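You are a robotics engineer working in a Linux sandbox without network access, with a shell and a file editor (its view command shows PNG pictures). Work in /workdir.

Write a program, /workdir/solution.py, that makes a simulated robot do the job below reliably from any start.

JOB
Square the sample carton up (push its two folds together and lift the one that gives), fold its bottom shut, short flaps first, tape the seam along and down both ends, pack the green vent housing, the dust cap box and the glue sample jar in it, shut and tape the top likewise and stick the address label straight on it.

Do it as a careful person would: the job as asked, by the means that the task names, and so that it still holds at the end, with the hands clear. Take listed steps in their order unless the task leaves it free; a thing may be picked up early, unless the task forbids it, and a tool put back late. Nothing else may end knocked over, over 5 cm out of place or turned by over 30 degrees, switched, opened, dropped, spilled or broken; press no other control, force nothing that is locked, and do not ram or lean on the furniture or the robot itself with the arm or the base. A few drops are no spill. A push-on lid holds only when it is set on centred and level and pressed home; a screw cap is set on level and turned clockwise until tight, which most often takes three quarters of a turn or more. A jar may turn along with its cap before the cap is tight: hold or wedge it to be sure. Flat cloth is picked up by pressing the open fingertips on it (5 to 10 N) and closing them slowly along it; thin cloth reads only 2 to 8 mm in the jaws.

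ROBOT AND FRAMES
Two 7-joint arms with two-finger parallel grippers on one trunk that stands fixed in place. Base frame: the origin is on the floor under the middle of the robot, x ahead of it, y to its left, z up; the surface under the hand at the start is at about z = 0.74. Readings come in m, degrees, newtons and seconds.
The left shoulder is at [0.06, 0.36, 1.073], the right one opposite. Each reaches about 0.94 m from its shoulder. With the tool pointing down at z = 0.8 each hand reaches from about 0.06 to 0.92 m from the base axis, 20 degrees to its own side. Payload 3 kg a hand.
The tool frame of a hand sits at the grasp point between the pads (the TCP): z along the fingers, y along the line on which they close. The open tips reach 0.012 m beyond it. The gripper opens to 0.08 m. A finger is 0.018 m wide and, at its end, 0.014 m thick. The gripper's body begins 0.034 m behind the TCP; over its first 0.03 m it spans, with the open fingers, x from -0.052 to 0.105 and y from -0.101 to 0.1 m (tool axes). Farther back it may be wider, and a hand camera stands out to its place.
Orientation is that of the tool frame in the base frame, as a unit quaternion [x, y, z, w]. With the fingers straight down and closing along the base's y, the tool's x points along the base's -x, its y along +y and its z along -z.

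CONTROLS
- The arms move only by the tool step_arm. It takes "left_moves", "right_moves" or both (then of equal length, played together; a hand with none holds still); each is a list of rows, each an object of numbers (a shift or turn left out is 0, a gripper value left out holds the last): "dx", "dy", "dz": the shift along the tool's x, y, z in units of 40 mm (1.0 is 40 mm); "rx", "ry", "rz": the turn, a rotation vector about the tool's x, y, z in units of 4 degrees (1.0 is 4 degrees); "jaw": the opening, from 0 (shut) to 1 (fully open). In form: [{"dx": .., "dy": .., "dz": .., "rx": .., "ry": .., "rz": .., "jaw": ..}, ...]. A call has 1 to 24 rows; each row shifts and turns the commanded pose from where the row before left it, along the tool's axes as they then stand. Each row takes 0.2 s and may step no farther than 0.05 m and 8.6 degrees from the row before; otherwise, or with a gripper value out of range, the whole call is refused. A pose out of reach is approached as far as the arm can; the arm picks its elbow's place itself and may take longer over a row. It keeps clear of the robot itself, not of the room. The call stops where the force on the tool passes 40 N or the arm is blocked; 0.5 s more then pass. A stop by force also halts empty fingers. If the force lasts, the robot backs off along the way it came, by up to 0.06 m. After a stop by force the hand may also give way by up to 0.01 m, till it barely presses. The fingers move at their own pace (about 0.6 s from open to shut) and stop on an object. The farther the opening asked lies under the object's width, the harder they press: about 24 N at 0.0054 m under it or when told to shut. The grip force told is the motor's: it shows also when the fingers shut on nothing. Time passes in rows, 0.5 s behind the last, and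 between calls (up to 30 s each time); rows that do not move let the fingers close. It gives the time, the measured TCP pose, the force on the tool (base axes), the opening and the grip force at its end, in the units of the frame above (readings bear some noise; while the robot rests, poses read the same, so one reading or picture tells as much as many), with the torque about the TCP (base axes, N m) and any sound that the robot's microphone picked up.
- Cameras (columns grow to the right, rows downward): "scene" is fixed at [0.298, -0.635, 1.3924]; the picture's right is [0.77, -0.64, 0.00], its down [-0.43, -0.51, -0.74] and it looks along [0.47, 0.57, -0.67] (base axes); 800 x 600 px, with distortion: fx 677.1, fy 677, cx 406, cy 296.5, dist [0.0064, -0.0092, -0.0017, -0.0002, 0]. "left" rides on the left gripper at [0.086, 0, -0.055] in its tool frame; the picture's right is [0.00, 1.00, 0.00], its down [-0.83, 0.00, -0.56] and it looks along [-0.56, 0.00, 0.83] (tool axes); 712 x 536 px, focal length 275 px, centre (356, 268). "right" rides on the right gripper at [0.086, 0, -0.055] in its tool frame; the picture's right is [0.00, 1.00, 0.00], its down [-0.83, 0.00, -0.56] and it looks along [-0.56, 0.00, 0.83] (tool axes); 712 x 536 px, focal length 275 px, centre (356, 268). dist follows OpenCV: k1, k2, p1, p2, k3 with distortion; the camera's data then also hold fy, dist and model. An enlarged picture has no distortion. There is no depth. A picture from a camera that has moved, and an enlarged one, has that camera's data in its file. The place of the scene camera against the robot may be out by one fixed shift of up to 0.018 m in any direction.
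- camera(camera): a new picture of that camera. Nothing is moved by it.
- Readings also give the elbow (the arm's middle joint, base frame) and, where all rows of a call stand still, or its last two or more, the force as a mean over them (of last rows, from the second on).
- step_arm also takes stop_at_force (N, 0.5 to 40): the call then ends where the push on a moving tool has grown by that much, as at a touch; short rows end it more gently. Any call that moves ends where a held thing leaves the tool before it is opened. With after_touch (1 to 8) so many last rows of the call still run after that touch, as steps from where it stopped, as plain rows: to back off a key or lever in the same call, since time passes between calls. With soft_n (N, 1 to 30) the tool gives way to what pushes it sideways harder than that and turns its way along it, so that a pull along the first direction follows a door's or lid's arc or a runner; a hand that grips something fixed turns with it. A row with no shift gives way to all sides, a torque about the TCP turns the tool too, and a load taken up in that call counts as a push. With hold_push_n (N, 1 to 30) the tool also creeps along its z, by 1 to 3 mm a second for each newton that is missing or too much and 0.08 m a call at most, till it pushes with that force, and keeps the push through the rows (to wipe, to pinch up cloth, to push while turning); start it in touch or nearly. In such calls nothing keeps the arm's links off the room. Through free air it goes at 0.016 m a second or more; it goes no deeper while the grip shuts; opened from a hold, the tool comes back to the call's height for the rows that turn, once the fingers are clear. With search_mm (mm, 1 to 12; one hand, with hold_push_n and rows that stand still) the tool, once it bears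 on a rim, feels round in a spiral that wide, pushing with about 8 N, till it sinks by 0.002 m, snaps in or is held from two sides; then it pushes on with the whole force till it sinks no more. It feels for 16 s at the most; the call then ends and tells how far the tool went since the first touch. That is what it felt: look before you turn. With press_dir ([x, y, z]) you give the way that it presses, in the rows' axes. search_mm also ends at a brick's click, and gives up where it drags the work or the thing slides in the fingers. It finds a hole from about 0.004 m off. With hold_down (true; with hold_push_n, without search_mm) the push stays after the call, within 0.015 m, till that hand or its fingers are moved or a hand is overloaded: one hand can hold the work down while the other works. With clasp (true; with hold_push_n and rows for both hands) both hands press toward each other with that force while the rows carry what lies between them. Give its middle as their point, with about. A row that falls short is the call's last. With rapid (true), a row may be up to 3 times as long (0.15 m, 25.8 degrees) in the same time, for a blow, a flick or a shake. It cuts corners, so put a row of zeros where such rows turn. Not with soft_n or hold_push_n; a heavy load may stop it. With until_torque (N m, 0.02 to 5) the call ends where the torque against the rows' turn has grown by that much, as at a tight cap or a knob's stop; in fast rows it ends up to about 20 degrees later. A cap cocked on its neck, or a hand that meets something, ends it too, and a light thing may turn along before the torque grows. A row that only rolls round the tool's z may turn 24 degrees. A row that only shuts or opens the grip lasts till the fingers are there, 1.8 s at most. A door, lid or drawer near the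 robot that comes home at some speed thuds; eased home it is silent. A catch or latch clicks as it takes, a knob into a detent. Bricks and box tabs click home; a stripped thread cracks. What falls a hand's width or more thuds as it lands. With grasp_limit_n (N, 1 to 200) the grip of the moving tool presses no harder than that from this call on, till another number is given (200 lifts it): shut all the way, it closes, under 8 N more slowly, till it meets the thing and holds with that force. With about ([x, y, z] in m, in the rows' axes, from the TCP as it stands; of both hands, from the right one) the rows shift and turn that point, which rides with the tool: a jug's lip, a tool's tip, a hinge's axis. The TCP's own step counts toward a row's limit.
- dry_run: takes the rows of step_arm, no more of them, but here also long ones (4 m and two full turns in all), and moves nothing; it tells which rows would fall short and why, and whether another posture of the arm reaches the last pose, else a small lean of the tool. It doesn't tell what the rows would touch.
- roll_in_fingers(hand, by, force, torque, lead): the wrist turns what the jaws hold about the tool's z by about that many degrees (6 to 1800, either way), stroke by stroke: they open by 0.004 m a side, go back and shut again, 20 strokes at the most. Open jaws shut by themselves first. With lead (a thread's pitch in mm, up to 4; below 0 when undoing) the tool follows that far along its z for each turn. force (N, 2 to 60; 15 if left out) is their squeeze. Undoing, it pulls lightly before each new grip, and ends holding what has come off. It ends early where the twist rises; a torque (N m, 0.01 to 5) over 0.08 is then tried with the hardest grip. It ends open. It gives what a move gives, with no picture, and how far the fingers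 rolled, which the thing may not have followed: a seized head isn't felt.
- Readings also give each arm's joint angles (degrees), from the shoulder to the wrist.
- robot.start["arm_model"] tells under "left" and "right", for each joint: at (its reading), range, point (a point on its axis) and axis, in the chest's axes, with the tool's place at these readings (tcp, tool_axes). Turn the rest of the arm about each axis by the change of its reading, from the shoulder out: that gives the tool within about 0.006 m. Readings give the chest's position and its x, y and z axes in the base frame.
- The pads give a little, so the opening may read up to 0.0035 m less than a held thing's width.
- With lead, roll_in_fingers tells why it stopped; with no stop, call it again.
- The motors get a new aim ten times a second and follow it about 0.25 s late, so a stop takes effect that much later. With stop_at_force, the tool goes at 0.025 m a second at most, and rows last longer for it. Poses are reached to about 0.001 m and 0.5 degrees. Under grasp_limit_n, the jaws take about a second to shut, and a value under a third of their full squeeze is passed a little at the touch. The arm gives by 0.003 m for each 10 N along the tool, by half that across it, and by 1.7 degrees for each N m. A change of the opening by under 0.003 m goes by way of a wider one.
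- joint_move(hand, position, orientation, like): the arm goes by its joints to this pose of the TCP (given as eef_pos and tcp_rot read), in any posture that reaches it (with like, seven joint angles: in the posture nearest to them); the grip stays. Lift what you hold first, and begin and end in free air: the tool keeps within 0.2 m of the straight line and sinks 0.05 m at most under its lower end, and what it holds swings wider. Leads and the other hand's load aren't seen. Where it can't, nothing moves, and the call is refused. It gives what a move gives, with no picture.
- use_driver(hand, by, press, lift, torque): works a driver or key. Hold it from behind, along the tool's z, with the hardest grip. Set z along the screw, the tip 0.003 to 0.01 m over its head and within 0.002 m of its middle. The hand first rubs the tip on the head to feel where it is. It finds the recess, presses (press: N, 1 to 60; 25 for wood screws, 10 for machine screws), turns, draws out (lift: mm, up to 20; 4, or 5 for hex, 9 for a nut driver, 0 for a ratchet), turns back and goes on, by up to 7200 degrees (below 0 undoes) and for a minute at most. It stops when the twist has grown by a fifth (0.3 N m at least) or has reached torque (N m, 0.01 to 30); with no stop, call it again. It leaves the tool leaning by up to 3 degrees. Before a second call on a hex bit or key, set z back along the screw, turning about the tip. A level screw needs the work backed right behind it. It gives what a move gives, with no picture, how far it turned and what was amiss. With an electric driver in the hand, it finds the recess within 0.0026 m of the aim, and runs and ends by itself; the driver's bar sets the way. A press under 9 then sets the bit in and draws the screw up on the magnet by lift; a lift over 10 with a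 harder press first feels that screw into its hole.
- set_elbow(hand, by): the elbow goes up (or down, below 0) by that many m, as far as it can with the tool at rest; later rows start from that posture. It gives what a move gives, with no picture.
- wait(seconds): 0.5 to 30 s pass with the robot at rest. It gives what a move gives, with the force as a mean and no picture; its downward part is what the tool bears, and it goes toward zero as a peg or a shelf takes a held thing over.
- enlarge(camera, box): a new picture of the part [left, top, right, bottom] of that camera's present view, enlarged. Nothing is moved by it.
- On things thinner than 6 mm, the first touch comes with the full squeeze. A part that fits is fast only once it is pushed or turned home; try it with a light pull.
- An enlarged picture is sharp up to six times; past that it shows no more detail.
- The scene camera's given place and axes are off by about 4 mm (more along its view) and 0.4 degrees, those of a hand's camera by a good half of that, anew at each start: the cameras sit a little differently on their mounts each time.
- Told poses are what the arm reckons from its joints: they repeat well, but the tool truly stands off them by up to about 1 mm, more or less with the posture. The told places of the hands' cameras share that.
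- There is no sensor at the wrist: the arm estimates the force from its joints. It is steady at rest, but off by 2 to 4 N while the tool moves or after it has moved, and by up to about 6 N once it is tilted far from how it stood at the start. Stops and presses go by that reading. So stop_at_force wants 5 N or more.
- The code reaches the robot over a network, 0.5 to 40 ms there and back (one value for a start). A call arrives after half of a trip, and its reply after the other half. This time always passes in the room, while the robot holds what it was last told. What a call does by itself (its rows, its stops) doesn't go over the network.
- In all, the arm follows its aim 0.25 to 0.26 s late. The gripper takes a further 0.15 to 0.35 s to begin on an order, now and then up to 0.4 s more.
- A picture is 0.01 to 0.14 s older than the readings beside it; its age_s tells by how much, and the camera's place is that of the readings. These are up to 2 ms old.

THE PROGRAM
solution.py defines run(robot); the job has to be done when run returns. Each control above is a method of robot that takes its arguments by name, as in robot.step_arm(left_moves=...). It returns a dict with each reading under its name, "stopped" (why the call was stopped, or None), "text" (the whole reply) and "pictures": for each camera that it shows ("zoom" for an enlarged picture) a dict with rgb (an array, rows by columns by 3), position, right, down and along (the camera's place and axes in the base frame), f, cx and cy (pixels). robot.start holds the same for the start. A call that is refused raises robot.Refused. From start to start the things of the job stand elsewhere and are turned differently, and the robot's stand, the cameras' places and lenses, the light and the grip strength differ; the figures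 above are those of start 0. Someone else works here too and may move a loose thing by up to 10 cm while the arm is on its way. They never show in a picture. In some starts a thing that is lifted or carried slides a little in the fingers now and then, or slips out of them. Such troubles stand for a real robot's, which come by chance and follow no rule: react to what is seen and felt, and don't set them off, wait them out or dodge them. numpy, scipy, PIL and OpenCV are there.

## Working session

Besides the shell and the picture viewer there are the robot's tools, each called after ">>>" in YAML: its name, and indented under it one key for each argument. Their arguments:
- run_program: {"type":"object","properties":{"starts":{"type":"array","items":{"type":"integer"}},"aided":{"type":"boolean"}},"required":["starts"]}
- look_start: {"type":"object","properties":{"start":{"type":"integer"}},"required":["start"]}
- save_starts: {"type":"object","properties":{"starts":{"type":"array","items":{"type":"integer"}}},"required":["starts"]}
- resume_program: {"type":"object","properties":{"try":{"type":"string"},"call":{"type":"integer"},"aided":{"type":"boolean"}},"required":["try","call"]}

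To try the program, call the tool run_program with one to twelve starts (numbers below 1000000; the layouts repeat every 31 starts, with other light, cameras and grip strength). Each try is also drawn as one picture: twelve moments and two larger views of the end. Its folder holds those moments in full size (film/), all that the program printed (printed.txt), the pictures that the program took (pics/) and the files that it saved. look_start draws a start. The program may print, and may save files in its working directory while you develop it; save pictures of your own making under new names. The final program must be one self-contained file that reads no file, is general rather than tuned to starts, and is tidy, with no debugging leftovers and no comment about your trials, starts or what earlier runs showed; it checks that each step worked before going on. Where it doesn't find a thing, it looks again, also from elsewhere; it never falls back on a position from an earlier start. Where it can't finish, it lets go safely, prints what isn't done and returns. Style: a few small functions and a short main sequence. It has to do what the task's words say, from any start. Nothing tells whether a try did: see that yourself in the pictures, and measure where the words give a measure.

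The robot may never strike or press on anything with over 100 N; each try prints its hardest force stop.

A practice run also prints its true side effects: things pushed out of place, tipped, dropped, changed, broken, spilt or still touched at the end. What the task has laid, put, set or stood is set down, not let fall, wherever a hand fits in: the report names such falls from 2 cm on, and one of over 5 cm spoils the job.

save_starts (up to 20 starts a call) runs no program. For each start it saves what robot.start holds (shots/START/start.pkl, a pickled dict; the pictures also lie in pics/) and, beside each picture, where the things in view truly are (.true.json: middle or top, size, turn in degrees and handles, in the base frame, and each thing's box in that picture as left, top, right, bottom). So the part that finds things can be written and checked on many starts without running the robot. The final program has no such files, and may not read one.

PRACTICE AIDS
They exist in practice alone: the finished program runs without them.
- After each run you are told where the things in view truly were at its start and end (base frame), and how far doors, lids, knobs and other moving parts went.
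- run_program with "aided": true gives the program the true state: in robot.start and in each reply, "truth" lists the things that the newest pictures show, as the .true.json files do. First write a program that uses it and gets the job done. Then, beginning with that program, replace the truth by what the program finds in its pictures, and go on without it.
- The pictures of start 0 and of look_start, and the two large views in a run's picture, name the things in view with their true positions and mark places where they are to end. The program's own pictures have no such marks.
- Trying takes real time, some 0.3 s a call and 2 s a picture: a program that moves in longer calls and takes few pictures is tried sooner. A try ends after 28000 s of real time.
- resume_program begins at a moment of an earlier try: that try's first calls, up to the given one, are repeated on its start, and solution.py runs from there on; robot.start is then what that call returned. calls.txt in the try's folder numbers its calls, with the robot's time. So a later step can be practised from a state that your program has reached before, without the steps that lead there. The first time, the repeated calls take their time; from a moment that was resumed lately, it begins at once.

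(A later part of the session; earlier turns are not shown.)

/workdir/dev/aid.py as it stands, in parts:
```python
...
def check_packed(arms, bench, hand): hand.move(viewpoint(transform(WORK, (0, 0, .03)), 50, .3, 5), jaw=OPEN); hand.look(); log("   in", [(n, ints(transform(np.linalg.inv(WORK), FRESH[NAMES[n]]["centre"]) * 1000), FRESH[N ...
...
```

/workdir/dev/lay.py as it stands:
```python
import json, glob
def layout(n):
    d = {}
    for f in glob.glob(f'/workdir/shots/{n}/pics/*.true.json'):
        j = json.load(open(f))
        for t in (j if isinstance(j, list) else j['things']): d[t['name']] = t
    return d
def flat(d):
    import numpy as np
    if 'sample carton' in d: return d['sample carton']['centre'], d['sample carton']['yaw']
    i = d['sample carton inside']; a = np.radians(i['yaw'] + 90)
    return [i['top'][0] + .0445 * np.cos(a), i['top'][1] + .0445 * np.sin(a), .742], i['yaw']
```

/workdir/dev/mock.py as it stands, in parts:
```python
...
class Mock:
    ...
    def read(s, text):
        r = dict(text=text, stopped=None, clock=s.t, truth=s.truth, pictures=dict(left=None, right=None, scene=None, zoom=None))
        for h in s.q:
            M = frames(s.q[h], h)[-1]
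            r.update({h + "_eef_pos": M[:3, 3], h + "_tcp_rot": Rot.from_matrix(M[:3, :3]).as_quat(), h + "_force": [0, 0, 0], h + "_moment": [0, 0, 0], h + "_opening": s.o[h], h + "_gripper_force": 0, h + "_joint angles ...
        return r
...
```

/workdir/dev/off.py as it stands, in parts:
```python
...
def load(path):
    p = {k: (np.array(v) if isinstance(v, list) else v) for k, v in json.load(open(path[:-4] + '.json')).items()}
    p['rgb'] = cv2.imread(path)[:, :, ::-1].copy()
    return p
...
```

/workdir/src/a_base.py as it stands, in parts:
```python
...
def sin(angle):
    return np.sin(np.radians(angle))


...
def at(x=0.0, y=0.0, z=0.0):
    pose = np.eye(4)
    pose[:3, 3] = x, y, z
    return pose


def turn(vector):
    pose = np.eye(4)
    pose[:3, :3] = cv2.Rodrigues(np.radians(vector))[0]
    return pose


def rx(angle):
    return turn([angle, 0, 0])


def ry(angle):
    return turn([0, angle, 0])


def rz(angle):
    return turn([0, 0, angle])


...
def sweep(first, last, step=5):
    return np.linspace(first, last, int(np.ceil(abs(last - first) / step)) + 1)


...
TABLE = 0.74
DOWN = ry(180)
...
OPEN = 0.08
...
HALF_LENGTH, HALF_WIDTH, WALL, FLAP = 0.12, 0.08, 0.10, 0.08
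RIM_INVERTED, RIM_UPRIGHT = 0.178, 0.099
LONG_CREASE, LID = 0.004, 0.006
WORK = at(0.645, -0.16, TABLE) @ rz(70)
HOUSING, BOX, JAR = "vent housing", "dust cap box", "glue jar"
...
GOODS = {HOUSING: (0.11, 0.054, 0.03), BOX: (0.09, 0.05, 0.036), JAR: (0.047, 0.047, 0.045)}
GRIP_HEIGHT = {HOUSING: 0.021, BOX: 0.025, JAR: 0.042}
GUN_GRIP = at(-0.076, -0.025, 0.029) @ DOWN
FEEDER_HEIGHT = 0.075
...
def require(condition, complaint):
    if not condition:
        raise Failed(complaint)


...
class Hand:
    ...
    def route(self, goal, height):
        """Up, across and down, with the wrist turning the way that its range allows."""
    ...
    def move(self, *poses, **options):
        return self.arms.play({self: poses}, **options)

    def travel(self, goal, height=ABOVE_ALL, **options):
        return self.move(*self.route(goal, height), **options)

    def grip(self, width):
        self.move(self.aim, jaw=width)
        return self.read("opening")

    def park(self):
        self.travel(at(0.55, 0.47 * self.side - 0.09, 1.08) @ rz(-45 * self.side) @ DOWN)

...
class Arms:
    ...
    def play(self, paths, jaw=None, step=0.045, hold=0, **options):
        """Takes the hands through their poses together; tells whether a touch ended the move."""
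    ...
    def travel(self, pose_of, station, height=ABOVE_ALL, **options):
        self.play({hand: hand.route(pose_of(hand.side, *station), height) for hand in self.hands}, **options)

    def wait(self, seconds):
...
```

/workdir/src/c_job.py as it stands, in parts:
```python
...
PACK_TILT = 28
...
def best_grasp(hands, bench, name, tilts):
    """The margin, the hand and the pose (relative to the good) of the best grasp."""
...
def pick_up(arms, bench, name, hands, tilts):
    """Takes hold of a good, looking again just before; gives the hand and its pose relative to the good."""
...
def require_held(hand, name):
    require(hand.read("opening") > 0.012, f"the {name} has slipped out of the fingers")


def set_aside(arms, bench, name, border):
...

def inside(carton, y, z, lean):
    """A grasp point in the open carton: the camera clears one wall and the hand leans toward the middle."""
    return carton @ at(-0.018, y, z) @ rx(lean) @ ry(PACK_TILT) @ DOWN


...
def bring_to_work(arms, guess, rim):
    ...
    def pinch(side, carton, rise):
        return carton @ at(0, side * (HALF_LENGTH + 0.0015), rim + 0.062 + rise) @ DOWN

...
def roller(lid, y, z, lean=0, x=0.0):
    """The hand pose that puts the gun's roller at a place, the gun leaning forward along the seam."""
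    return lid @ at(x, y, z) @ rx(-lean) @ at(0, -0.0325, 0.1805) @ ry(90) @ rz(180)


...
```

```bash
cd /workdir && cat dev/aid.py dev/log.py dev/mock2.py; ls dev; nproc
```

```text
# ---- truth stand-ins for the vision
class View:
    def __init__(s, p, hand): pass
def find(arms, bench, name, hand):
    hand.look()
    if NAMES[name] not in FRESH: log("   ! not seen", name); arms.robot.camera(camera="scene")
    pose = true_pose(name)
    if name in GOODS and name in bench:
        d = heading(pose) - heading(bench[name]); pose = pose @ rz(-d + (0 if name == JAR else wrap(d, 180)))
    bench[name] = pose
    return pose
def survey(arms, bench):
    arms.travel(lambda s: viewpoint((.72, .12 if s > 0 else -.3, TABLE), 0, .4), (), jaw=OPEN)
    arms.left.look(); arms.right.look()
    arms.travel(lambda s: viewpoint((.74, .02 if s > 0 else -.6, TABLE), -60 if s > 0 else -10, .36), ())
    arms.left.look(); arms.right.look()
    for n in NAMES: bench[n] = true_pose(n)
def true_carton(guess):
    c = lambda n: np.array(TRUTH[n]["centre"])
    m = (c("left wall") + c("right wall")) / 2; d = c("left wall") - c("right wall")
    return at(m[0], m[1], TABLE) @ rz(heading(guess) + wrap(bearing(d) - 90 - heading(guess), 180))
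def find_carton(arms, guess, rim, shut=False):
    arms.travel(lambda s: viewpoint(transform(guess, (0, 0, rim)), -65 * s, .38, 36), (), jaw=OPEN)
    arms.left.look(); arms.right.look()
    if MOCK: return guess
    B = true_carton(guess); log("   carton off", ints(difference(guess, B)[0] * 1000), round(difference(guess, B)[1][2], 1))
    return B
def check_packed(arms, bench, hand): hand.move(viewpoint(transform(WORK, (0, 0, .03)), 50, .3, 5), jaw=OPEN); hand.look(); log("   in", [(n, ints(transform(np.linalg.inv(WORK), FRESH[NAMES[n]]["centre"]) * 1000), FRESH[NAMES[n]]["tilt"]) for n in GOODS if NAMES[n] in FRESH and n not in bench])
def check_short_flaps(arms, rim): arms.left.look(); arms.right.look(); log("   flaps", state())
def check_tape(arms, rim):
    arms.travel(lambda s: viewpoint(transform(WORK, (0, s * .09, rim)), -20 if s > 0 else 135, .24, 38), (), TABLE + rim + .1, jaw=OPEN)
    arms.left.look(); arms.right.look(); log("   taped", state())
def label_in_hand(hand, label): hand.look(); return MOCK or TRUTH[NAMES[LABEL]]["centre"][2] > .84
def check_label(arms, label):
    arms.right.travel(viewpoint(label[:3, 3], 70, .2), TABLE + .2, jaw=OPEN); arms.right.look(); t = TRUTH[NAMES[LABEL]]
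    log("   label", ints(transform(np.linalg.inv(label), t["centre"]) * 1000), wrap(t["yaw"] + 90 - heading(label)), t["foot_top_z"])
MOCK = False

# ---- development log
import pickle, sys, traceback
np.set_printoptions(precision=4, suppress=True, linewidth=200)
LOG, LOOKS, TRUTH, FRESH, COUNT = [], [], {}, {}, [0]
NAMES = {HOUSING: "green vent housing", BOX: "dust cap box", JAR: "glue sample jar", GUN: "red tape gun", LABEL: "address label", FLAT: "sample carton"}
def log(*a): LOG.append(" ".join(str(x) for x in a))
def where():
    f = sys._getframe(1); out = []
    while f:
        n = f.f_code.co_name
        if n == "_run" or n == "run": break
        if n not in ("play", "move", "both", "call", "<lambda>", "attempt", "look", "_play", "_look", "<genexpr>"): out.append(n)
        f = f.f_back
    return "<".join(out[:2])
def ints(v): return ",".join(str(int(round(x))) for x in v)
class Spy:
    def __init__(s, robot): s._r = robot; s.start = robot.start; s.Refused = robot.Refused; s.take(robot.start)
    def take(s, r):
        FRESH.clear(); FRESH.update({t["name"].replace("sample carton ", ""): t for t in r.get("truth", [])}); TRUTH.update(FRESH)
    def __getattr__(s, name):
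        def call(**kw):
            r = getattr(s._r, name)(**kw); COUNT[0] += 1; s.take(r)
            extra = [l[:170] for l in r["text"].split("\n") if l and not (l.startswith(("left_", "right_", "chest", "clock", "stops so far")) or "joints allow" in l)]
            if name in ("camera", "enlarge"):
                for cam, p in r["pictures"].items():
                    if p: LOOKS.append(dict(tag=where(), call=COUNT[0], cam=cam, position=p["position"], truth=dict(FRESH)))
            elif extra: log("   !", COUNT[0], where(), *extra)
            return r
        return call
def state():
    g = lambda n: f"{FRESH[n]['now']:.0f}" if n in FRESH else "?"
    c = FRESH.get("sample carton")
    return (f"c[{ints(np.array(c['centre']) * 1000)} {c['yaw']:.0f} {c['tilt']}]" if c else "") + " w" + (g("left wall") if "left wall" in FRESH else g("right wall")) + "".join(" " + e[0] + ",".join(g(f"{w} {e} flap") for w in ("left", "right", "front", "back")) for e in ("bottom", "top"))
_play0 = Arms.play
def _play(self, paths, *a, **kw):
    try: return _play0(self, paths, *a, **kw)
    finally:
        log(f"#{COUNT[0]} {self.reply['clock']:.0f}s {where()}", *(f"{h.name[0].upper()}[{ints(h.pose()[:3, 3] * 1000)}] e{ints(h.lag() * 1000)} F{ints(h.read('force'))} o{h.read('opening') * 1000:.1f} q({ints(h.read('joint angles'))})" for h in paths), "|", state())
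Arms.play = _play
def true_pose(name, src=TRUTH):
    t = src[NAMES[name]]; pose = at(*t["centre"][:2], TABLE) @ rz(t["yaw"] + (90 if name in (FLAT, LABEL) else 0))
    return pose @ at(.036, .008) if name == GUN else pose
FIRST, LAST, BENCH = 0, 99, {}
def choose(steps, arms, bench):
    bench.update({k: at(v[0], v[1], TABLE) @ rz(v[2]) for k, v in BENCH.items()})
    return steps[FIRST:LAST + 1]
def begin(name, arms, bench):
    log(f"== {name} (call {COUNT[0]})", {k: (round(float(v[0, 3]), 4), round(float(v[1, 3]), 4), round(float(heading(v)), 1)) for k, v in bench.items()})
def failed(arms): log("FAILED", traceback.format_exc()[-700:])
_run = run
def run(robot):
    try: _run(Spy(robot))
    except Exception: log("CRASH", traceback.format_exc()[-1200:]); print("CRASH")
    open("log.txt", "w").write("\n".join(LOG) + "\n"); pickle.dump(LOOKS, open("looks.pkl", "wb"))
# kinematic + rough collision dry run of the whole program
import sys, types, numpy as np, pickle, os
K = {}; exec(open('/workdir/dev/mock.py').read(), K); exec(open('/workdir/dev/col.py').read(), K); exec(open('/workdir/dev/lay.py').read(), K)
def dry(n, first=0, last=99, lim=.004, pre=""):
    S = {}; exec("".join(open('/workdir/' + f).read() for f in ("src/a_base.py", "src/c_job.py", "dev/log.py", "dev/aid.py")) + pre, S)
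    S["MOCK"] = True; at, rz, V = S["at"], S["rz"], K["V"]
    d = K["layout"](n); c, y = K["flat"](d); d["sample carton"] = dict(name="sample carton", centre=c, yaw=y, tilt=0)
    known = pickle.load(open('/workdir/dev/guns.pkl', 'rb')) if os.path.exists('/workdir/dev/guns.pkl') else {}
    if n in known: d.update(known[n])
    d.setdefault("red tape gun", dict(name="red tape gun", centre=[.8, c[1] - .46, .769], yaw=0, tilt=0))
    st = pickle.load(open(f'/workdir/shots/{n}/start.pkl', 'rb'))
    pose = {h: [K["T"](st[h + "_eef_pos"], K["Rot"].from_quat(st[h + "_tcp_rot"]).as_matrix())] for h in ("left", "right")}
    m = K["Mock"](pose, d.values(), {h: st[h + "_joint angles"] for h in pose})
    out = {}; held = {}; box = {}
    def note(k, v):
        k = (S["STAGE"], k[0], k[1]); out[k] = min(out.get(k, 9e9), v)
    old = S["begin"]
    def begin(name, arms, bench):
        S["STAGE"] = name; S["B_"] = bench
        if not bench:
            for k in S["NAMES"]: bench[k] = S["true_pose"](k)
    S["begin"] = begin
    def caller():
        f = sys._getframe(1); o = []
        while f: o.append(f.f_code.co_name); f = f.f_back
        return o
    def step(left_moves=None, right_moves=None, **kw):
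        st = caller(); tag = [x for x in st if x not in ("step", "call", "play", "_play", "move", "both")][:2]; tag = "<".join(tag)
        mv = {h: r for h, r in (("left", left_moves), ("right", right_moves)) if r}; bench = S["B_"]; stage = S["STAGE"]; W = S["WORK"]
        ob = dict(table=(at(.54, 0, .74), V(0, -1, -.04), V(.7, 1, 0)), board=(at(.95, -.3, .74) @ S["ry"](25), V(0, -.3, 0), V(.01, .3, .3)))
        L = S["true_pose"](S["LABEL"]); ob["feeder"] = (L, V(-.033, -.06, 0), V(.085, .06, .075))
        if "label" not in stage: ob["label"] = (L, V(-.057, -.038, .07), V(0, .038, .076))
        if "tape" not in stage: G = S["true_pose"](S["GUN"]); ob["gun"] = (G, V(-.05, -.05, 0), V(.05, .05, .054)); ob["gunh"] = (G, V(-.19, -.036, 0), V(0, -.014, .046))
        for k, s in S["GOODS"].items():
            if k in bench and k not in held.values() and first <= 1: ob["good " + k[:3]] = (S["true_pose"](k), V(-s[0] / 2, -s[1] / 2, 0), V(s[0] / 2, s[1] / 2, s[2]))
        hh = {"tape the bottom": .184, "tape the top": .105, "stick the label on": .105, "fold the bottom": .17, "fold the top": .095}.get(stage)
        if hh: ob["carton"] = (W, V(-.083, -.123, 0), V(.083, .123, hh))
        if "pack_one" in st:
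            for s in (1, -1):
                ob[f"carton end{s}"] = (W, V(-.08, s * .12, 0), V(.08, s * .123, .18)); ob[f"carton side{s}"] = (W, V(s * .08, -.12, 0), V(s * .083, .12, .103))
                ob[f"carton flap{s}"] = (W @ at(s * .08, 0, .103) @ S["ry"](s * 52), V(-.0015, -.12, 0), V(.0015, .12, .08))
        for i in range(len(next(iter(mv.values())))):
            for h, rows in mv.items():
                g = lambda k: rows[i].get(k, 0)
                m.cmd[h] = m.cmd[h] @ at(*V(g("dx"), g("dy"), g("dz")) * .04) @ S["turn"](V(g("rx"), g("ry"), g("rz")) * 4)
                m.q[h], w, mg = K["track"]([m.cmd[h]], h, m.q[h], False)
                if w > .003: note((tag, h[0] + " REACH"), -w * 1000)
                elif mg < 5: note((tag, h[0] + " joint margin"), mg)
                if "jaw" in rows[i]:
                    m.o[h] = rows[i]["jaw"] * .08
                    if m.o[h] == 0:
                        if "take_gun" in st: m.o[h] = .022
                        if "bring_to_work" in st: m.o[h] = .003
                        if "pick_up" in st:
                            k = min(S["GOODS"], key=lambda k: K["dist"](S["true_pose"](k), m.cmd[h])); held[h] = k; m.o[h] = S["GOODS"][k][1]; box[h] = np.linalg.inv(m.cmd[h]) @ S["true_pose"](k)
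                    elif h in held:
                        P = m.cmd[h] @ box[h]; t = d[S["NAMES"][held.pop(h)]]; t["centre"] = P[:3, 3]; t["yaw"] = S["heading"](P)
                        if "set_aside" in st: note(("moved " + h[0] + " " + t["name"][:5], f"{P[0,3]:.2f},{P[1,3]:.2f}"), t["yaw"])
                v, what = K["against"](m.q[h], h, m.o[h], ob, ["table"] + ["carton"] * ("pack_one" not in st) + ["good"] * ("pack_one" in st or "set_aside" in st))
                if v < lim: note((tag, what), v * 1000)
            if K["dist"](m.cmd["left"], m.cmd["right"]) < .35:
                v, what = K["between"](m.q["left"], m.o["left"], m.q["right"], m.o["right"])
                if v < lim + .004: note((tag, "HANDS " + what), v * 1000)
        m.t += .5 + .2 * (i + 1)
        return m.read("heard rip snap" if "run_tape" in st else "")
    m.step_arm = step
    req = S["require"]
    S["require"] = lambda c, t: req(c, t) if "room" in t else None
    drag = S["drag_into_place"]; fnd = S["find"]; seen = []
    def find(arms, bench, name, hand):
        if name == S["FLAT"]:
            if seen: d["sample carton"].update(centre=bench[name][:3, 3], yaw=-90); note(("place", ""), bench[name][1, 3] * 1000)
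            seen.append(1)
        return fnd(arms, bench, name, hand)
    S["find"] = find; S["FIRST"], S["LAST"] = first, last
    os.chdir("/tmp"); S["run"](m)
    print(f"--- {n}: {m.t:.0f}s {S['COUNT'][0]} calls", *[l for l in S["LOG"] if l.startswith(("CRASH", "FAILED"))])
    for k, v in out.items(): print("  ", k[0][:4] + k[0][-4:], k[1], k[2], round(v))
if __name__ == "__main__":
    for n in eval(sys.argv[1]): dry(n, *map(int, sys.argv[2:]))
aid.py
col.py
collect.py
e1.py
e2.py
e3.py
fo.py
guns.pkl
guns.py
kin.py
label_ok.py
lay.py
lib.py
lib0.py
log.py
mock.py
mock2.py
mont.py
off.py
sq.py
tail.py
2
```

```bash
cd /workdir && export OMP_NUM_THREADS=1 && (timeout 500 python3 dev/mock2.py "[17,2]" > /tmp/m1.txt 2>&1 & timeout 500 python3 dev/mock2.py "[3,8]" > /tmp/m2.txt 2>&1; wait); cat /tmp/m1.txt /tmp/m2.txt; cat dev/col.py | head -60
```

```text
--- 17: 545s 279 calls
   cleaarea moved l green 0.63,0.26 0
   cleaarea travel<set_aside HANDS bar-l7 -10
   cleaarea moved r glue  0.59,0.19 -90
   cleaarea set_aside<attempt HANDS bar-l7 -2
   squan up travel<park HANDS bar-l7 -2
   squan up travel<drag_into_place HANDS bar-l7 -25
   squan up travel<drag_into_place HANDS l6-l7 -26
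   squan up place  -220
   squan up break_open<square_up l.cam-table -8
   squan up overbend<square_up l.cam-table -8
   squan up upend<square_up l joint margin 5
   squan up bring_to_work<square_up HANDS l7-l5b -5
   foldttom fold_long_flaps<fold_shut HANDS bar-bar 3
   turnover travel<bring_to_work HANDS bar-bar -3
   turnover travel<bring_to_work HANDS l7-l5b -11
   turnover bring_to_work<turn_over HANDS l7-l5b -8
   packoods travel<flare HANDS l7-l5b -10
   packoods travel<flare HANDS bar-bar -15
   packoods moved l green 0.71,0.26 0
   packoods pack_one<attempt l.bar-carton end1 2
   packoods pack_one<attempt l.cam-carton flap-1 -1
   packoods pack_one<attempt l.bar-carton end-1 3
   packoods pack_one<attempt l.l6-carton end1 -29
   packoods grip<pack_one l.l6-carton end1 -5
   packoods travel<pick_up l joint margin 4
   packoods travel<find_carton l joint margin 4
   packoods travel<bring_to_work HANDS bar-bar -3
   packoods travel<bring_to_work HANDS l7-l5b -26
   packoods bring_to_work<pack HANDS l7-l5b -20
   fold top travel<fold_short_flaps HANDS l7-l5b -6
   fold top fold_long_flaps<fold_shut HANDS bar-bar 3
   sticl on stick_label<<lambda> HANDS bar-blk 2
   sticl on stick_label<<lambda> r.bar-carton -1
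   sticl on stick_label<<lambda> r.cam-carton -12
--- 2: 539s 273 calls
   cleaarea moved l green 0.59,0.24 90
   cleaarea moved l glue  0.70,0.24 90
   squan up place  -220
   squan up break_open<square_up l.cam-table -8
   squan up overbend<square_up l.cam-table -8
   squan up upend<square_up l joint margin 5
   squan up bring_to_work<square_up HANDS l7-l5b -4
   foldttom fold_long_flaps<fold_shut HANDS bar-bar 3
   tapettom travel<take_gun r REACH -25
   tapettom take_gun<tape_seam r REACH -12
   tapettom grip<take_gun r REACH -12
   tapettom put_gun_back<tape_seam r REACH -14
   tapettom grip<put_gun_back r REACH -12
   tapettom travel<check_tape r REACH -20
   tapettom travel<check_tape r joint margin 0
   turnover travel<bring_to_work HANDS bar-bar -3
   turnover travel<bring_to_work HANDS l7-l5b -9
   turnover bring_to_work<turn_over HANDS l7-l5b -6
   packoods travel<flare HANDS l7-l5b -8
   packoods travel<flare HANDS bar-bar -15
   packoods pick_up<pack_one l.bar-good glu 2
   packoods grip<pick_up l.bar-good glu 2
   packoods pack_one<attempt l.bar-carton end1 2
   packoods pack_one<attempt l.cam-carton flap-1 -1
   packoods pack_one<attempt l.bar-carton end-1 3
   packoods pack_one<attempt l.l6-carton end1 -29
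   packoods grip<pack_one l.l6-carton end1 -5
   packoods travel<pick_up l joint margin 4
   packoods travel<find_carton l joint margin 4
   packoods travel<bring_to_work HANDS bar-bar -3
   packoods travel<bring_to_work HANDS l7-l5b -26
   packoods bring_to_work<pack HANDS l7-l5b -20
   fold top travel<fold_short_flaps HANDS l7-l5b -6
   fold top fold_long_flaps<fold_shut HANDS bar-bar 3
   tape top travel<take_gun r REACH -25
   tape top take_gun<tape_seam r REACH -12
   tape top grip<take_gun r REACH -12
   tape top put_gun_back<tape_seam r REACH -14
   tape top grip<put_gun_back r REACH -12
   tape top travel<check_tape r REACH -9
   sticl on travel<peel_label l REACH -8
   sticl on travel<peel_label l joint margin 0
   sticl on travel<peel_label l.bar-carton -7
   sticl on peel_label<stick_label l.bar-carton -1
   sticl on peel_label<stick_label l.fing-feeder 3
   sticl on stick_label<<lambda> l.bar-carton -4
   sticl on stick_label<<lambda> r.bar-carton -1
   sticl on grip<stick_label l.bar-carton -2
   sticl on stick_label<<lambda> r.cam-carton -12
--- 3: 529s 264 calls
   cleaarea moved l green 0.71,0.28 -180
   squan up place  -220
   squan up break_open<square_up l.cam-table -8
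   squan up overbend<square_up l.cam-table -8
   squan up upend<square_up l joint margin 5
   squan up bring_to_work<square_up HANDS l7-l5b -4
   foldttom fold_long_flaps<fold_shut HANDS bar-bar 3
   tapettom travel<take_gun r REACH -51
   tapettom take_gun<tape_seam r REACH -40
   tapettom grip<take_gun r REACH -40
   tapettom run_tape<tape_seam r joint margin 0
   tapettom put_gun_back<tape_seam r joint margin 2
   tapettom put_gun_back<tape_seam r REACH -38
   tapettom grip<put_gun_back r REACH -38
   tapettom travel<check_tape r REACH -45
   turnover travel<bring_to_work HANDS bar-bar -3
   turnover travel<bring_to_work HANDS l7-l5b -9
   turnover bring_to_work<turn_over HANDS l7-l5b -7
   packoods travel<flare HANDS l7-l5b -8
   packoods travel<flare HANDS bar-bar -15
   packoods pack_one<attempt l.bar-carton end1 2
   packoods pack_one<attempt l.cam-carton flap-1 -1
   packoods pack_one<attempt l.bar-carton end-1 3
   packoods pack_one<attempt l.l6-carton end1 -29
   packoods grip<pack_one l.l6-carton end1 -5
   packoods travel<pick_up l joint margin 4
   packoods travel<find_carton l joint margin 4
   packoods travel<bring_to_work HANDS bar-bar -3
   packoods travel<bring_to_work HANDS l7-l5b -26
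   packoods bring_to_work<pack HANDS l7-l5b -20
   fold top travel<fold_short_flaps HANDS l7-l5b -6
   fold top fold_long_flaps<fold_shut HANDS bar-bar 3
   tape top travel<take_gun r REACH -52
   tape top take_gun<tape_seam r REACH -40
   tape top grip<take_gun r REACH -40
   tape top run_tape<tape_seam r joint margin 0
   tape top put_gun_back<tape_seam r joint margin 4
   tape top put_gun_back<tape_seam r REACH -38
   tape top grip<put_gun_back r REACH -38
   tape top travel<check_tape r REACH -35
   tape top travel<check_tape r joint margin 0
   sticl on travel<peel_label l REACH -4
   sticl on stick_label<<lambda> r.bar-carton -1
   sticl on stick_label<<lambda> r.cam-carton -12
--- 8: 549s 281 calls
   cleaarea moved l green 0.63,0.11 -180
   cleaarea moved l glue  0.59,0.28 135
   squan up place  -210
   squan up break_open<square_up l.cam-table -8
   squan up overbend<square_up l.cam-table -8
   squan up upend<square_up l joint margin 5
   squan up bring_to_work<square_up HANDS l7-l5b -5
   foldttom fold_long_flaps<fold_shut HANDS bar-bar 3
   turnover travel<bring_to_work HANDS bar-bar -3
   turnover travel<bring_to_work HANDS l7-l5b -10
   turnover bring_to_work<turn_over HANDS l7-l5b -8
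   packoods travel<flare HANDS l7-l5b -9
   packoods travel<flare HANDS bar-bar -15
   packoods travel<pick_up l.bar-carton flap1 0
   packoods pick_up<pack_one l.bar-carton flap1 1
   packoods travel<pack_one l.bar-carton flap1 -1
   packoods pack_one<attempt l.bar-carton end1 2
   packoods pack_one<attempt l.cam-carton flap-1 -1
   packoods pack_one<attempt l.bar-carton end-1 3
   packoods pack_one<attempt l.l6-carton end1 -28
   packoods grip<pack_one l.l6-carton end1 -5
   packoods travel<pick_up l joint margin 4
   packoods moved l dust  0.61,0.13 180
   packoods travel<find_carton l joint margin 4
   packoods travel<bring_to_work HANDS bar-bar -3
   packoods travel<bring_to_work HANDS l7-l5b -26
   packoods bring_to_work<pack HANDS l7-l5b -20
   fold top travel<fold_short_flaps HANDS l7-l5b -6
   fold top fold_long_flaps<fold_shut l.bar-feeder -9
   fold top fold_long_flaps<fold_shut HANDS bar-bar 3
   sticl on travel<peel_label l joint margin 2
   sticl on travel<peel_label l REACH -79
   sticl on travel<peel_label l.bar-table -1
   sticl on peel_label<stick_label l REACH -72
   sticl on peel_label<stick_label l.bar-table -1
   sticl on peel_label<stick_label l.fing-feeder -4
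   sticl on peel_label<stick_label l joint margin 5
   sticl on stick_label<<lambda> HANDS bar-blk 6
   sticl on stick_label<<lambda> r.bar-carton -1
   sticl on stick_label<<lambda> r.cam-carton -12
# rough collision shapes of arm and hand
def hand_boxes(w):
    f = [((-.01, s * w / 2, -.012), (.01, s * (w / 2 + .015), .012)) for s in (1, -1)] + [((-.011, s * w / 2, -.034), (.011, s * (w / 2 + .025), -.012)) for s in (1, -1)]
    return dict(fing=f, bar=[((-.02, -.102, -.06), (.02, .102, -.034)), ((-.026, -.1, -.095), (.026, .1, -.06))],
                cam=[((.072, -.017, -.082), (.107, .017, -.043)), ((.02, -.008, -.085), (.08, .008, -.06))], blk=[((-.052, -.015, -.078), (-.02, .015, -.042))])
def surf(lo, hi, d=.012):
    lo, hi = np.minimum(lo, hi), np.maximum(lo, hi)
    g = np.stack(np.meshgrid(*[np.linspace(a, b, int((b - a) / d) + 2) for a, b in zip(lo, hi)]), -1).reshape(-1, 3)
    return g[((g == lo) | (g == hi)).any(1)]
def sdf(P, M, lo, hi):
    lo, hi = np.minimum(lo, hi), np.maximum(lo, hi)
    q = abs((P - M[:3, 3]) @ M[:3, :3] - (lo + hi) / 2) - (hi - lo) / 2
_pc = {}
def parts(q, h, w):
    F = frames(q, h); M = F[-1]; k = round(w, 3)
    if k not in _pc: _pc[k] = {n: np.vstack([surf(*b) for b in bs]) for n, bs in hand_boxes(k).items()}
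    out = {n: (P @ M[:3, :3].T + M[:3, 3], 0) for n, P in _pc[k].items()}
    seg = lambda A, a, b, n=6: np.linspace(a, b, n) @ A[:3, :3].T + A[:3, 3]
    ring = np.array([[.044 * cos(a), .044 * sin(a), z] for a in range(0, 360, 20) for z in (-.105, -.125)])
    out["flange"] = (ring @ M[:3, :3].T + M[:3, 3], 0)
    out["l7"] = (seg(M, V(0, 0, -.145), V(0, 0, -.245)), .044)
    out["l6"] = (seg(F[5], V(0, 0, -.06), V(0, 0, .01)), .052)
    out["l5"] = (seg(F[4], V(0, 0, -.384), V(0, 0, -.2), 8), .056)
    out["l5b"] = (seg(F[4], V(0, .08, -.2), V(0, .08, 0), 8), .035)
    return out
def between(qa, wa, qb, wb):
    A, Bp = parts(qa, "left", wa), parts(qb, "right", wb); best = (9, "")
    for P, q, h, w, f in ((A, qb, "right", wb, "{}-{}"), (Bp, qa, "left", wa, "{1}-{0}")):
        M = frames(q, h)[-1]
        for n, (pts, r) in P.items():
            if np.linalg.norm(pts - M[:3, 3], axis=1).min() > .25: continue
            for m, bs in hand_boxes(w).items():
                best = min(best, (min(sdf(pts, M, *b).min() for b in bs) - r, f.format(n, m)))
    for n, (p, r) in A.items():
        for m, (p2, r2) in Bp.items():
            if (r or n == "flange") and (r2 or m == "flange"): best = min(best, (np.linalg.norm(p[:, None] - p2, axis=2).min() - r - r2, f"{n}-{m}"))
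    return best
def against(q, h, w, obst, skip=()):
    best = (9, "")
    for n, (pts, r) in parts(q, h, w).items():
        for m, box in obst.items():
            if n == "fing" and m.startswith(tuple(skip) or "?"): continue
            best = min(best, (sdf(pts, *box).min() - r, f"{h[0]}.{n}-{m}"))
    return best
```

```bash
cd /workdir && cat > /tmp/l.py <<'E'
import pickle, numpy as np
K={}; exec(open('/workdir/dev/mock.py').read(), K); exec(open('/workdir/dev/lay.py').read(), K)
g=pickle.load(open('dev/guns.pkl','rb'))
for n in range(31):
    d=K['layout'](n); c,y=K['flat'](d); l=d.get('address label'); k=g.get(n,{}); l=k.get('address label',l); u=k.get('red tape gun', d.get('red tape gun'))
    print(n, 'flat %.2f %.2f %.0f'%(c[0],c[1],y+90), 'label', l and '%.3f %.3f %.0f'%(*l['centre'][:2], l['yaw']+90), 'gun', u and '%.3f %.3f %.0f'%(*u['centre'][:2],u['yaw']))
E
python3 /tmp/l.py; cat dev/e2.py | head -60
```

```text
0 flat 0.69 -0.12 9 label 0.888 0.160 12 gun 0.726 -0.525 8
1 flat 0.69 -0.22 -8 label 0.889 0.071 -12 gun 0.737 -0.647 16
2 flat 0.68 -0.23 26 label 0.891 -0.010 33 gun 0.857 -0.626 8
3 flat 0.67 -0.22 7 label 0.915 0.064 -6 gun 0.872 -0.641 23
4 flat 0.73 -0.19 0 label 0.860 0.060 0 gun 0.754 -0.616 10
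5 flat 0.68 -0.16 -1 label 0.867 0.176 -11 gun 0.769 -0.537 30
6 flat 0.73 -0.19 0 label 0.860 0.060 0 gun 0.754 -0.616 10
7 flat 0.66 -0.17 10 label 0.907 0.106 -31 gun 0.749 -0.528 23
8 flat 0.71 -0.16 16 label 0.766 0.184 -11 gun 0.825 -0.580 -4
9 flat 0.74 -0.20 12 label 0.820 0.044 10 gun 0.814 -0.588 32
10 flat 0.73 -0.14 0 label 0.860 0.110 0 gun 0.754 -0.566 10
11 flat 0.73 -0.29 0 label 0.860 -0.040 0 gun 0.754 -0.716 10
12 flat 0.73 -0.24 0 label 0.860 0.010 0 gun None
13 flat 0.73 -0.29 0 label 0.860 -0.040 0 gun None
14 flat 0.66 -0.09 7 label 0.860 0.195 24 gun 0.814 -0.513 13
15 flat 0.71 -0.24 14 label 0.892 -0.007 -27 gun None
16 flat 0.71 -0.34 12 label 0.879 -0.038 9 gun None
17 flat 0.69 -0.20 -8 label 0.890 0.084 -20 gun 0.769 -0.662 -16
18 flat 0.73 -0.19 0 label 0.860 0.060 0 gun None
19 flat 0.73 -0.24 0 label 0.860 0.010 0 gun None
20 flat 0.69 -0.20 34 label 0.790 0.048 -1 gun 0.801 -0.590 -7
21 flat 0.71 -0.17 -1 label 0.883 0.080 2 gun None
22 flat 0.73 -0.19 10 label 0.883 0.125 0 gun None
23 flat 0.72 -0.20 6 label 0.890 0.094 -8 gun None
24 flat 0.73 -0.19 0 label 0.860 0.060 0 gun None
25 flat 0.73 -0.19 0 label 0.860 0.060 0 gun None
26 flat 0.67 -0.24 10 label 0.855 0.072 -25 gun None
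27 flat 0.73 -0.14 14 label 0.868 0.117 -5 gun None
28 flat 0.73 -0.12 -24 label 0.891 0.180 1 gun None
29 flat 0.73 -0.19 0 label 0.860 0.060 0 gun None
30 flat 0.72 -0.23 15 label 0.885 0.102 11 gun None

def tab(L, x, z=0, t=35):
    # label frame: x from the free end toward the feeder; jaws close nearly vertically
    return L @ T([x, 0, z], ry(-(90 - t)) @ rz(-90) @ DOWN)

def run(robot):
    b = Bot(robot)
    b.pic("scene")
    B = T([.68, -.161, TABLE], rz(69))
    K = B @ T([.04, 0, .184], rz(-90))
    def st(): print("   L", [((inv(K) @ np.r_[t["centre"], 1])[:3], t["yaw"], t["tilt"], t["foot_top_z"]) for n, t in b.fresh.items() if "address" in n])
    def see(x=0, z=.02, k=.1): b.pic("left"); st()
    dab = lambda x, z: K @ T([x, -.014, z + .007], rz(-50) @ ry(35) @ rz(-150) @ DOWN) @ T([0, 0, -.012])
    b.go(right=[T([.62, -.36, 1.03], rz(90) @ DOWN), T([0, -.08, .04]) @ dab(.045, .01), dab(.045, .01)], jaw=0); see()
    b.go(right=dab(.045, -.006), step=.004, hold=4); see()
    b.grip("left", .02); see()
    b.go(left=b.cmd["left"] @ T([0, 0, -.012]), step=.003, hold=1); see()
    b.go(left=T(K[:3, :3] @ V(-.02, 0, 0)) @ b.cmd["left"], step=.003, hold=1); see()
    b.go(left=T(K[:3, :3] @ V(-.02, 0, 0)) @ b.cmd["left"], step=.003, hold=1); see()
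    b.go(left=T(K[:3, :3] @ V(-.04, 0, .03)) @ b.cmd["left"], step=.01, hold=1); see()
    b.go(right=dab(.045, .015), step=.01); see()
    for x in (.003, -.035):
        b.go(right=dab(x, .015)); b.go(right=dab(x, -.006), step=.004, hold=4); b.go(right=dab(x, .015), step=.01); see()
    b.go(right=dab(.0, .06), jaw=.08); b.pic("right"); b.zoom("scene", K[:3, 3], .15)
```

```bash
cd /workdir && cat > /tmp/ed.py <<'E'
import sys
def sub(path, old, new, count=1):
    s = open(path).read()
    assert s.count(old) >= 1, ("missing", old[:60])
    assert count != 1 or s.count(old) == 1, ("many", old[:60])
    open(path, "w").write(s.replace(old, new))
A, B, C = "/workdir/src/a_base.py", "/workdir/src/b_see.py", "/workdir/src/c_job.py"
def fn(path, name, new):
    import re
    s = open(path).read()
    m = re.search(rf"^def {name}\(.*?(?=\n\n\n|\Z)", s, re.S | re.M)
    assert m, name
    open(path, "w").write(s[:m.start()] + new.strip("\n") + s[m.end():])
E
cp /tmp/ed.py dev/ed.py
cat > /tmp/e.py <<'E'
exec(open('/workdir/dev/ed.py').read())
sub(A, "GUN_GRIP = at(-0.076, -0.025, 0.029) @ DOWN", "GUN_LEAN = 11\nGUN_GRIP = at(-0.076, -0.025, 0.031) @ ry(-GUN_LEAN) @ DOWN")
sub(A, "at(0.55, 0.47 * self.side - 0.09, 1.08)", "at(0.52, 0.54 * self.side - 0.02, 1.06)")
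sub(A, """        self.play({hand: hand.route(pose_of(hand.side, *station), height) for hand in self.hands}, **options)
""", """        \"\"\"Takes both hands to a station; they keep apart while they turn.\"\"\"
        left, right = (hand.route(pose_of(hand.side, *station), height) for hand in self.hands)

        def apart(route, other):
            gaps = [a[:2, 3] - b[:2, 3] for a, b in zip(route[:3], other)]
            wide = [at(*gap * max(0, 0.155 / np.linalg.norm(gap) - 0.5)) @ pose for gap, pose in zip(gaps, route)]
            return route[:1] + wide + route[2:]

        self.play({self.left: apart(left, right), self.right: apart(right, left)}, **options)
""")
sub(C, "at(0, -0.0325, 0.1805) @ ry(90) @ rz(180)", "at(-0.002, -0.0325, 0.1805) @ ry(90) @ rz(180) @ ry(-GUN_LEAN)")
sub(C, "return carton @ at(0, side * (HALF_LENGTH + 0.0015), rim + 0.062 + rise) @ DOWN",
       "return carton @ at(0, side * (HALF_LENGTH + 0.0015), rim + rise) @ rx(-side * 8) @ at(z=0.062) @ DOWN")
fn(C, "pack_one", '''
def shove(hand, side):
    """Sets the shut fingers down beside the last good and opens them, which slides it toward one end."""
    y, lean = (-0.014, 0) if side > 0 else (0.033, 18)
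    hand.move(inside(y, 0.085, lean), jaw=0, hold=3)
    require(not hand.move(inside(y, 0.03, lean), step=0.005, stop_at_force=9), "there is no room beside the good")
    hand.move(inside(side * 0.004, 0.03, 4), step=0.005)
    for width in sweep(0.016, OPEN, 0.016):
        hand.grip(width)


def pack_one(arms, bench, name):
    y, lean, side = {HOUSING: (-0.013, 0, -1), BOX: (0.031, 18, 1), JAR: (0.004, 6, 0)}[name]
    z = GRIP_HEIGHT[name] + FLOOR + 0.02 * sin(lean)
    if best_grasp([arms.left], bench, name, [PACK_TILT])[0] < 0.006:
        set_aside(arms, bench, name, 0.08)
    hand, _ = pick_up(arms, bench, name, [arms.left], [PACK_TILT])
    hand.travel(inside(0, 0.235, 0), TABLE + 0.235, step=0.03)
    require_held(hand, name)
    hand.move(inside(0, 0.12, 0), inside(y, z + 0.04, lean), inside(y, z + 0.015, lean), step=0.02)
    hand.move(inside(y, z, lean), step=0.004, stop_at_force=8)
    hand.move(hand.aim, jaw=GOODS[name][1] + 0.016, hold=4)
    hand.move(inside(y, 0.085, lean), step=0.015)
    if side:
        shove(hand, side)
    hand.move(inside(0, 0.11, 0), inside(0, 0.235, 0), step=0.025)
    del bench[name]
    check_packed(arms, bench, hand)
''')
sub(C, "def inside(carton, y, z, lean):", "def inside(y, z, lean):")
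sub(C, "return carton @ at(-0.018, y, z)", "return WORK @ at(-0.018, y, z)")
sub(A, "LONG_CREASE, LID = 0.004, 0.006", "LONG_CREASE, LID, FLOOR = 0.004, 0.006, 0.006")
E
python3 /tmp/e.py && python3 - <<'E'
exec(open('/workdir/src/a_base.py').read()); exec(open('/workdir/src/c_job.py').read())
np.set_printoptions(precision=4,suppress=True)
print(roller(np.eye(4),0,0) @ np.linalg.inv(GUN_GRIP))
print(at(0, -0.0325, 0.1805) @ ry(90) @ rz(180) @ np.linalg.inv(at(-0.076, -0.025, 0.029) @ DOWN))
E
./mk aid; OMP_NUM_THREADS=1 python3 dev/mock2.py "[12]"
```

```text
[[ 0.     -0.     -1.      0.029 ]
 [-0.     -1.     -0.     -0.0575]
 [-1.      0.     -0.      0.1045]
 [ 0.      0.      0.      1.    ]]
[[ 0.     -0.     -1.      0.029 ]
 [-0.     -1.     -0.     -0.0575]
 [-1.      0.     -0.      0.1045]
 [ 0.      0.      0.      1.    ]]
--- 12: 552s 278 calls
   cleaarea moved l green 0.63,0.24 135
   cleaarea moved l dust  0.63,0.11 0
   squan up place  -220
   squan up break_open<square_up l.cam-table -8
   squan up overbend<square_up l.cam-table -8
   squan up upend<square_up l joint margin 5
   foldttom travel<fold_long_flaps HANDS l7-l5b 8
   foldttom fold_long_flaps<fold_shut HANDS bar-bar 3
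   tapettom travel<check_tape r joint margin 5
   turnover travel<find_carton r joint margin 5
   turnover travel<bring_to_work l joint margin 1
   packoods pack_one<attempt l.l5b-carton flap1 -10
   packoods shove<pack_one l.bar-carton end1 -1
   packoods shove<pack_one l.bar-good ven -1
   packoods shove<pack_one l.cam-carton flap-1 -1
   packoods shove<pack_one l.l5b-carton flap1 -7
   packoods grip<shove l.l5b-carton flap1 -3
   packoods travel<pick_up l joint margin -1
   packoods pack_one<attempt l.bar-carton end1 -1
   packoods travel<pick_up l REACH -7
   packoods travel<find_carton l joint margin 4
   packoods travel<bring_to_work l joint margin 5
   fold top travel<fold_short_flaps HANDS l7-l5b 4
   fold top travel<fold_long_flaps HANDS l7-l5b 7
   fold top fold_long_flaps<fold_shut HANDS bar-bar 3
   sticl on stick_label<<lambda> l.bar-carton 3
   sticl on stick_label<<lambda> r.bar-carton -1
   sticl on stick_label<<lambda> r.cam-carton -12
```

>>> run_program:
  starts: [43]
  aided: true

```text
start 43: the program ran to its end; ended at 63 s after 42 calls; force stops 0; side effects: none; picture: runs/048_start43/film.png
truly, at the start (base frame, m): sample carton middle [0.73, -0.24, 0.742], turned -90.0 degrees; green vent housing middle [0.618, 0.028, 0.755], turned 47.0 degrees; sample carton inside top [0.685, -0.24, 0.823], turned -90.0 degrees; dust cap box middle [0.704, -0.077, 0.758], turned 6.0 degrees; glue sample jar middle [0.797, 0.133, 0.762], turned 37.0 degrees; address label middle [0.86, 0.01, 0.815], turned -90.0 degrees; sample carton back bottom flap middle [0.639, -0.4, 0.751], turned to 0.0 degrees (shut 90.0, open 0.0); sample carton front bottom flap middle [0.639, -0.24, 0.742], turned to 0.0 degrees (shut 90.0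, open 0.0); sample carton left bottom flap middle [0.643, -0.2, 0.748], turned to 0.0 degrees (shut 90.0, open 0.0); sample carton back wall middle [0.73, -0.4, 0.751], turned to 178.0 degrees (shut 90.0, open 0.0); sample carton left wall middle [0.73, -0.2, 0.748], turned to 2.0 degrees (shut 90.0, open 0.0); sample carton back top flap middle [0.821, -0.4, 0.751], turned to 0.0 degrees (shut 90.0, open 0.0); sample carton front top flap middle [0.821, -0.24, 0.742], turned to 0.0 degrees (shut 90.0, open 0.0); sample carton left top flap middle [0.817, -0.2, 0.748], turned to 0.0 degrees (shut 90.0, open 0.0)
truly, at the end (base frame, m): sample carton middle [0.73, -0.24, 0.742], turned -90.0 degrees; green vent housing middle [0.618, 0.028, 0.755], turned 47.0 degrees; sample carton inside top [0.685, -0.24, 0.823], turned -90.0 degrees; dust cap box middle [0.704, -0.077, 0.758], turned 6.0 degrees; glue sample jar middle [0.797, 0.133, 0.762], turned 37.0 degrees; address label middle [0.86, 0.01, 0.815], turned -90.0 degrees; sample carton left bottom flap middle [0.643, -0.2, 0.748], turned to 0.0 degrees (shut 90.0, open 0.0); sample carton left wall middle [0.73, -0.2, 0.748], turned to 2.0 degrees (shut 90.0, open 0.0); sample carton front bottom flap middle [0.639, -0.24, 0.742], turned to 0.0 degrees (shut 90.0, open 0.0); label feeder middle [0.886, 0.01, 0.777], turned -90.0 degrees; sample carton left top flap middle [0.817, -0.2, 0.748], turned to 0.0 degrees (shut 90.0, open 0.0); sample carton front top flap middle [0.821, -0.24, 0.742], turned to 0.0 degrees (shut 90.0, open 0.0); sample carton right bottom flap middle [0.643, -0.44, 0.745], turned to -0.0 degrees (shut 90.0, open 0.0); sample carton back bottom flap middle [0.639, -0.4, 0.751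], turned to 0.0 degrees (shut 90.0, open 0.0); red tape gun middle [0.754, -0.666, 0.769], turned 10.0 degrees; sample carton back wall middle [0.73, -0.4, 0.751], turned to 178.0 degrees (shut 90.0, open 0.0)
truly, parts that move: sample carton back bottom flap turns from 90 (shut) to 0 (open) degrees: 0 at the start, 0 to 0 on the way, 0 at the end; sample carton front bottom flap turns from 90 (shut) to 0 (open) degrees: 0 at the start, 0 to 0 on the way, 0 at the end; sample carton left bottom flap turns from 90 (shut) to 0 (open) degrees: 0 at the start, 0 to 0 on the way, 0 at the end; sample carton back wall turns from 90 (shut) to 0 (open) degrees: 178 at the start, 178 to 178 on the way, 178 at the end; sample carton left wall turns from 90 (shut) to 0 (open) degrees: 2 at the start, 2 to 2 on the way, 2 at the end; sample carton back top flap turns from 90 (shut) to 0 (open) degrees: 0 at the start, 0 to 0 on the way, 0 at the end; sample carton front top flap turns from 90 (shut) to 0 (open) degrees: 0 at the start, 0 to 0 on the way, 0 at the end; sample carton left top flap turns from 90 (shut) to 0 (open) degrees: 0 at the start, 0 to 0 on the way, 0 at the end
Stopped: could not grasp the vent housing. Not done: clear the work area, square the carton up, fold the bottom, tape the bottom, turn the carton over, pack the goods, fold the top, tape the top, stick the label on.
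```

```bash
cd /workdir && cut -c1-150 runs/048_start43/log.txt | sed -n 1,22p; python3 - <<'E'
import pickle
L=pickle.load(open('/workdir/runs/048_start43/looks.pkl','rb'))
for l in L:
    if 'green vent housing' in l['truth']: t=l['truth']
print([t[k] for k in t if k in('green vent housing','dust cap box','glue sample jar')])
import json,glob
S=set()
for f in glob.glob('/workdir/shots/*/pics/*.true.json'):
    d=json.load(open(f)); d=d if isinstance(d,list) else d.get('things',d)
    for t in d:
        if t['name'] in('green vent housing','dust cap box','glue sample jar'): S.add((t['name'],tuple(t['size'])))
print(S)
E
```

```text
== find the things (call 0) {}
#1 4s travel<survey L[668,122,1062] e-1,2,2 F-1,0,0 o80.0 q(-6,22,32,94,-12,68,29) R[669,-300,1060] e0,0,-1 F0,0,0 o80.0 q(2,12,4,105,-1,63,6) | c[730
#4 7s travel<survey L[721,52,1024] e0,0,1 F1,0,0 o80.0 q(0,41,36,73,-24,73,-24) R[704,-594,1023] e0,0,0 F-2,1,0 o80.0 q(-15,27,-6,89,3,65,-12) | c[730
== clear the work area (call 6) {'vent housing': (0.618, 0.028, 47.0), 'dust cap box': (0.704, -0.077, 6.0), 'glue jar': (0.797, 0.133, 37.0), 'tape g
#7 10s travel<park R[521,-560,1061] e1,0,1 F-1,1,-1 o80.0 q(-18,-7,-5,128,-1,58,-68) | c[730,-240,742 -90 0] w2 b0,-0,0,0 t0,?,?,?
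#8 14s travel<pick_up L[617,27,847] e-1,-1,1 F0,0,2 o80.0 q(-8,45,43,102,-39,49,-79) | c[730,-240,742 -90 0] w2 b0,-0,0,0 t0,?,0,?
#10 16s pick_up<set_aside L[618,28,762] e0,0,1 F0,0,2 o80.0 q(-4,54,38,99,-45,43,-76) | c[730,-240,742 -90 0] w2 b0,-0,0,0 t0,?,0,?
#11 18s grip<pick_up L[618,28,762] e0,0,1 F0,0,1 o45.8 q(-4,54,38,99,-45,44,-76) | c[730,-240,742 -90 0] w2 b0,-0,0,0 t0,?,0,?
#12 19s grip<pick_up L[618,28,762] e0,0,1 F0,0,2 o79.8 q(-4,54,38,99,-45,44,-76) | c[730,-240,742 -90 0] w2 b0,-0,0,0 t0,?,0,?
#13 21s travel<park R[519,-560,1060] e-1,0,0 F0,1,1 o80.0 q(-18,-7,-5,129,-1,58,-68) | c[730,-240,742 -90 0] w2 b0,-0,0,0 t0,?,0,?
#14 24s travel<pick_up L[617,28,848] e-1,0,2 F-1,1,1 o79.8 q(-8,45,44,102,-40,50,-78) | c[730,-240,742 -90 0] w2 b0,-0,0,0 t0,?,0,?
#16 26s pick_up<set_aside L[618,28,761] e0,0,0 F-2,0,0 o79.8 q(-4,54,37,99,-45,43,-76) | c[730,-240,742 -90 0] w2 b0,-0,0,0 t0,?,0,?
#17 27s grip<pick_up L[618,28,761] e0,0,0 F-1,0,0 o45.8 q(-4,54,37,99,-45,43,-76) | c[730,-240,742 -90 0] w2 b0,-0,0,0 t0,?,0,?
#18 29s grip<pick_up L[618,28,762] e0,0,0 F-2,0,0 o79.8 q(-4,54,37,99,-45,43,-76) | c[730,-240,742 -90 0] w2 b0,-0,0,0 t0,?,0,?
#19 29s travel<park R[520,-560,1060] e0,0,0 F-1,0,-1 o80.0 q(-18,-7,-5,129,-1,58,-68) | c[730,-240,742 -90 0] w2 b0,-0,0,0 t0,?,0,?
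#20 32s travel<pick_up L[618,28,847] e0,0,1 F-1,0,0 o79.8 q(-8,45,44,102,-40,50,-79) | c[730,-240,742 -90 0] w2 b0,-0,0,0 t0,?,0,?
#22 34s pick_up<set_aside L[618,28,762] e0,0,1 F-2,1,1 o79.8 q(-3,53,37,99,-45,43,-76) | c[730,-240,742 -90 0] w2 b0,-0,0,0 t0,?,0,?
#23 36s grip<pick_up L[618,28,762] e0,0,1 F-3,1,0 o45.8 q(-3,53,37,99,-45,43,-76) | c[730,-240,742 -90 0] w2 b0,-0,0,0 t0,?,0,?
#24 37s grip<pick_up L[618,28,762] e0,0,1 F-3,1,1 o79.8 q(-3,53,37,99,-45,43,-76) | c[730,-240,742 -90 0] w2 b0,-0,0,0 t0,?,0,?
#25 38s travel<park R[520,-560,1060] e0,0,0 F0,2,-1 o80.0 q(-18,-7,-5,129,-1,58,-68) | c[730,-240,742 -90 0] w2 b0,-0,0,0 t0,?,0,?
#26 41s travel<pick_up L[618,28,848] e0,0,2 F-2,0,3 o79.8 q(-8,44,43,102,-39,49,-79) | c[730,-240,742 -90 0] w2 b0,-0,0,0 t0,?,0,?
#28 43s pick_up<set_aside L[617,28,762] e-1,0,1 F1,1,2 o79.8 q(-4,54,38,99,-45,43,-76) | c[730,-240,742 -90 0] w2 b0,-0,0,0 t0,?,0,?
[{'name': 'green vent housing', 'centre': [0.618, 0.028, 0.755], 'size': [0.11, 0.054, 0.03], 'yaw': 47.0, 'tilt': 0, 'foot_top_z': [0.74, 0.77]}, {'name': 'dust cap box', 'centre': [0.704, -0.077, 0.758], 'size': [0.09, 0.05, 0.036], 'yaw': 6.0, 'tilt': 0, 'foot_top_z': [0.74, 0.776]}, {'name': 'glue sample jar', 'centre': [0.797, 0.133, 0.762], 'size': [0.047, 0.047, 0.045], 'yaw': 37.0, 'tilt': 0, 'foot_top_z': [0.74, 0.785]}]
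{('glue sample jar', (0.047, 0.047, 0.045)), ('dust cap box', (0.09, 0.05, 0.036)), ('green vent housing', (0.11, 0.054, 0.03))}
```

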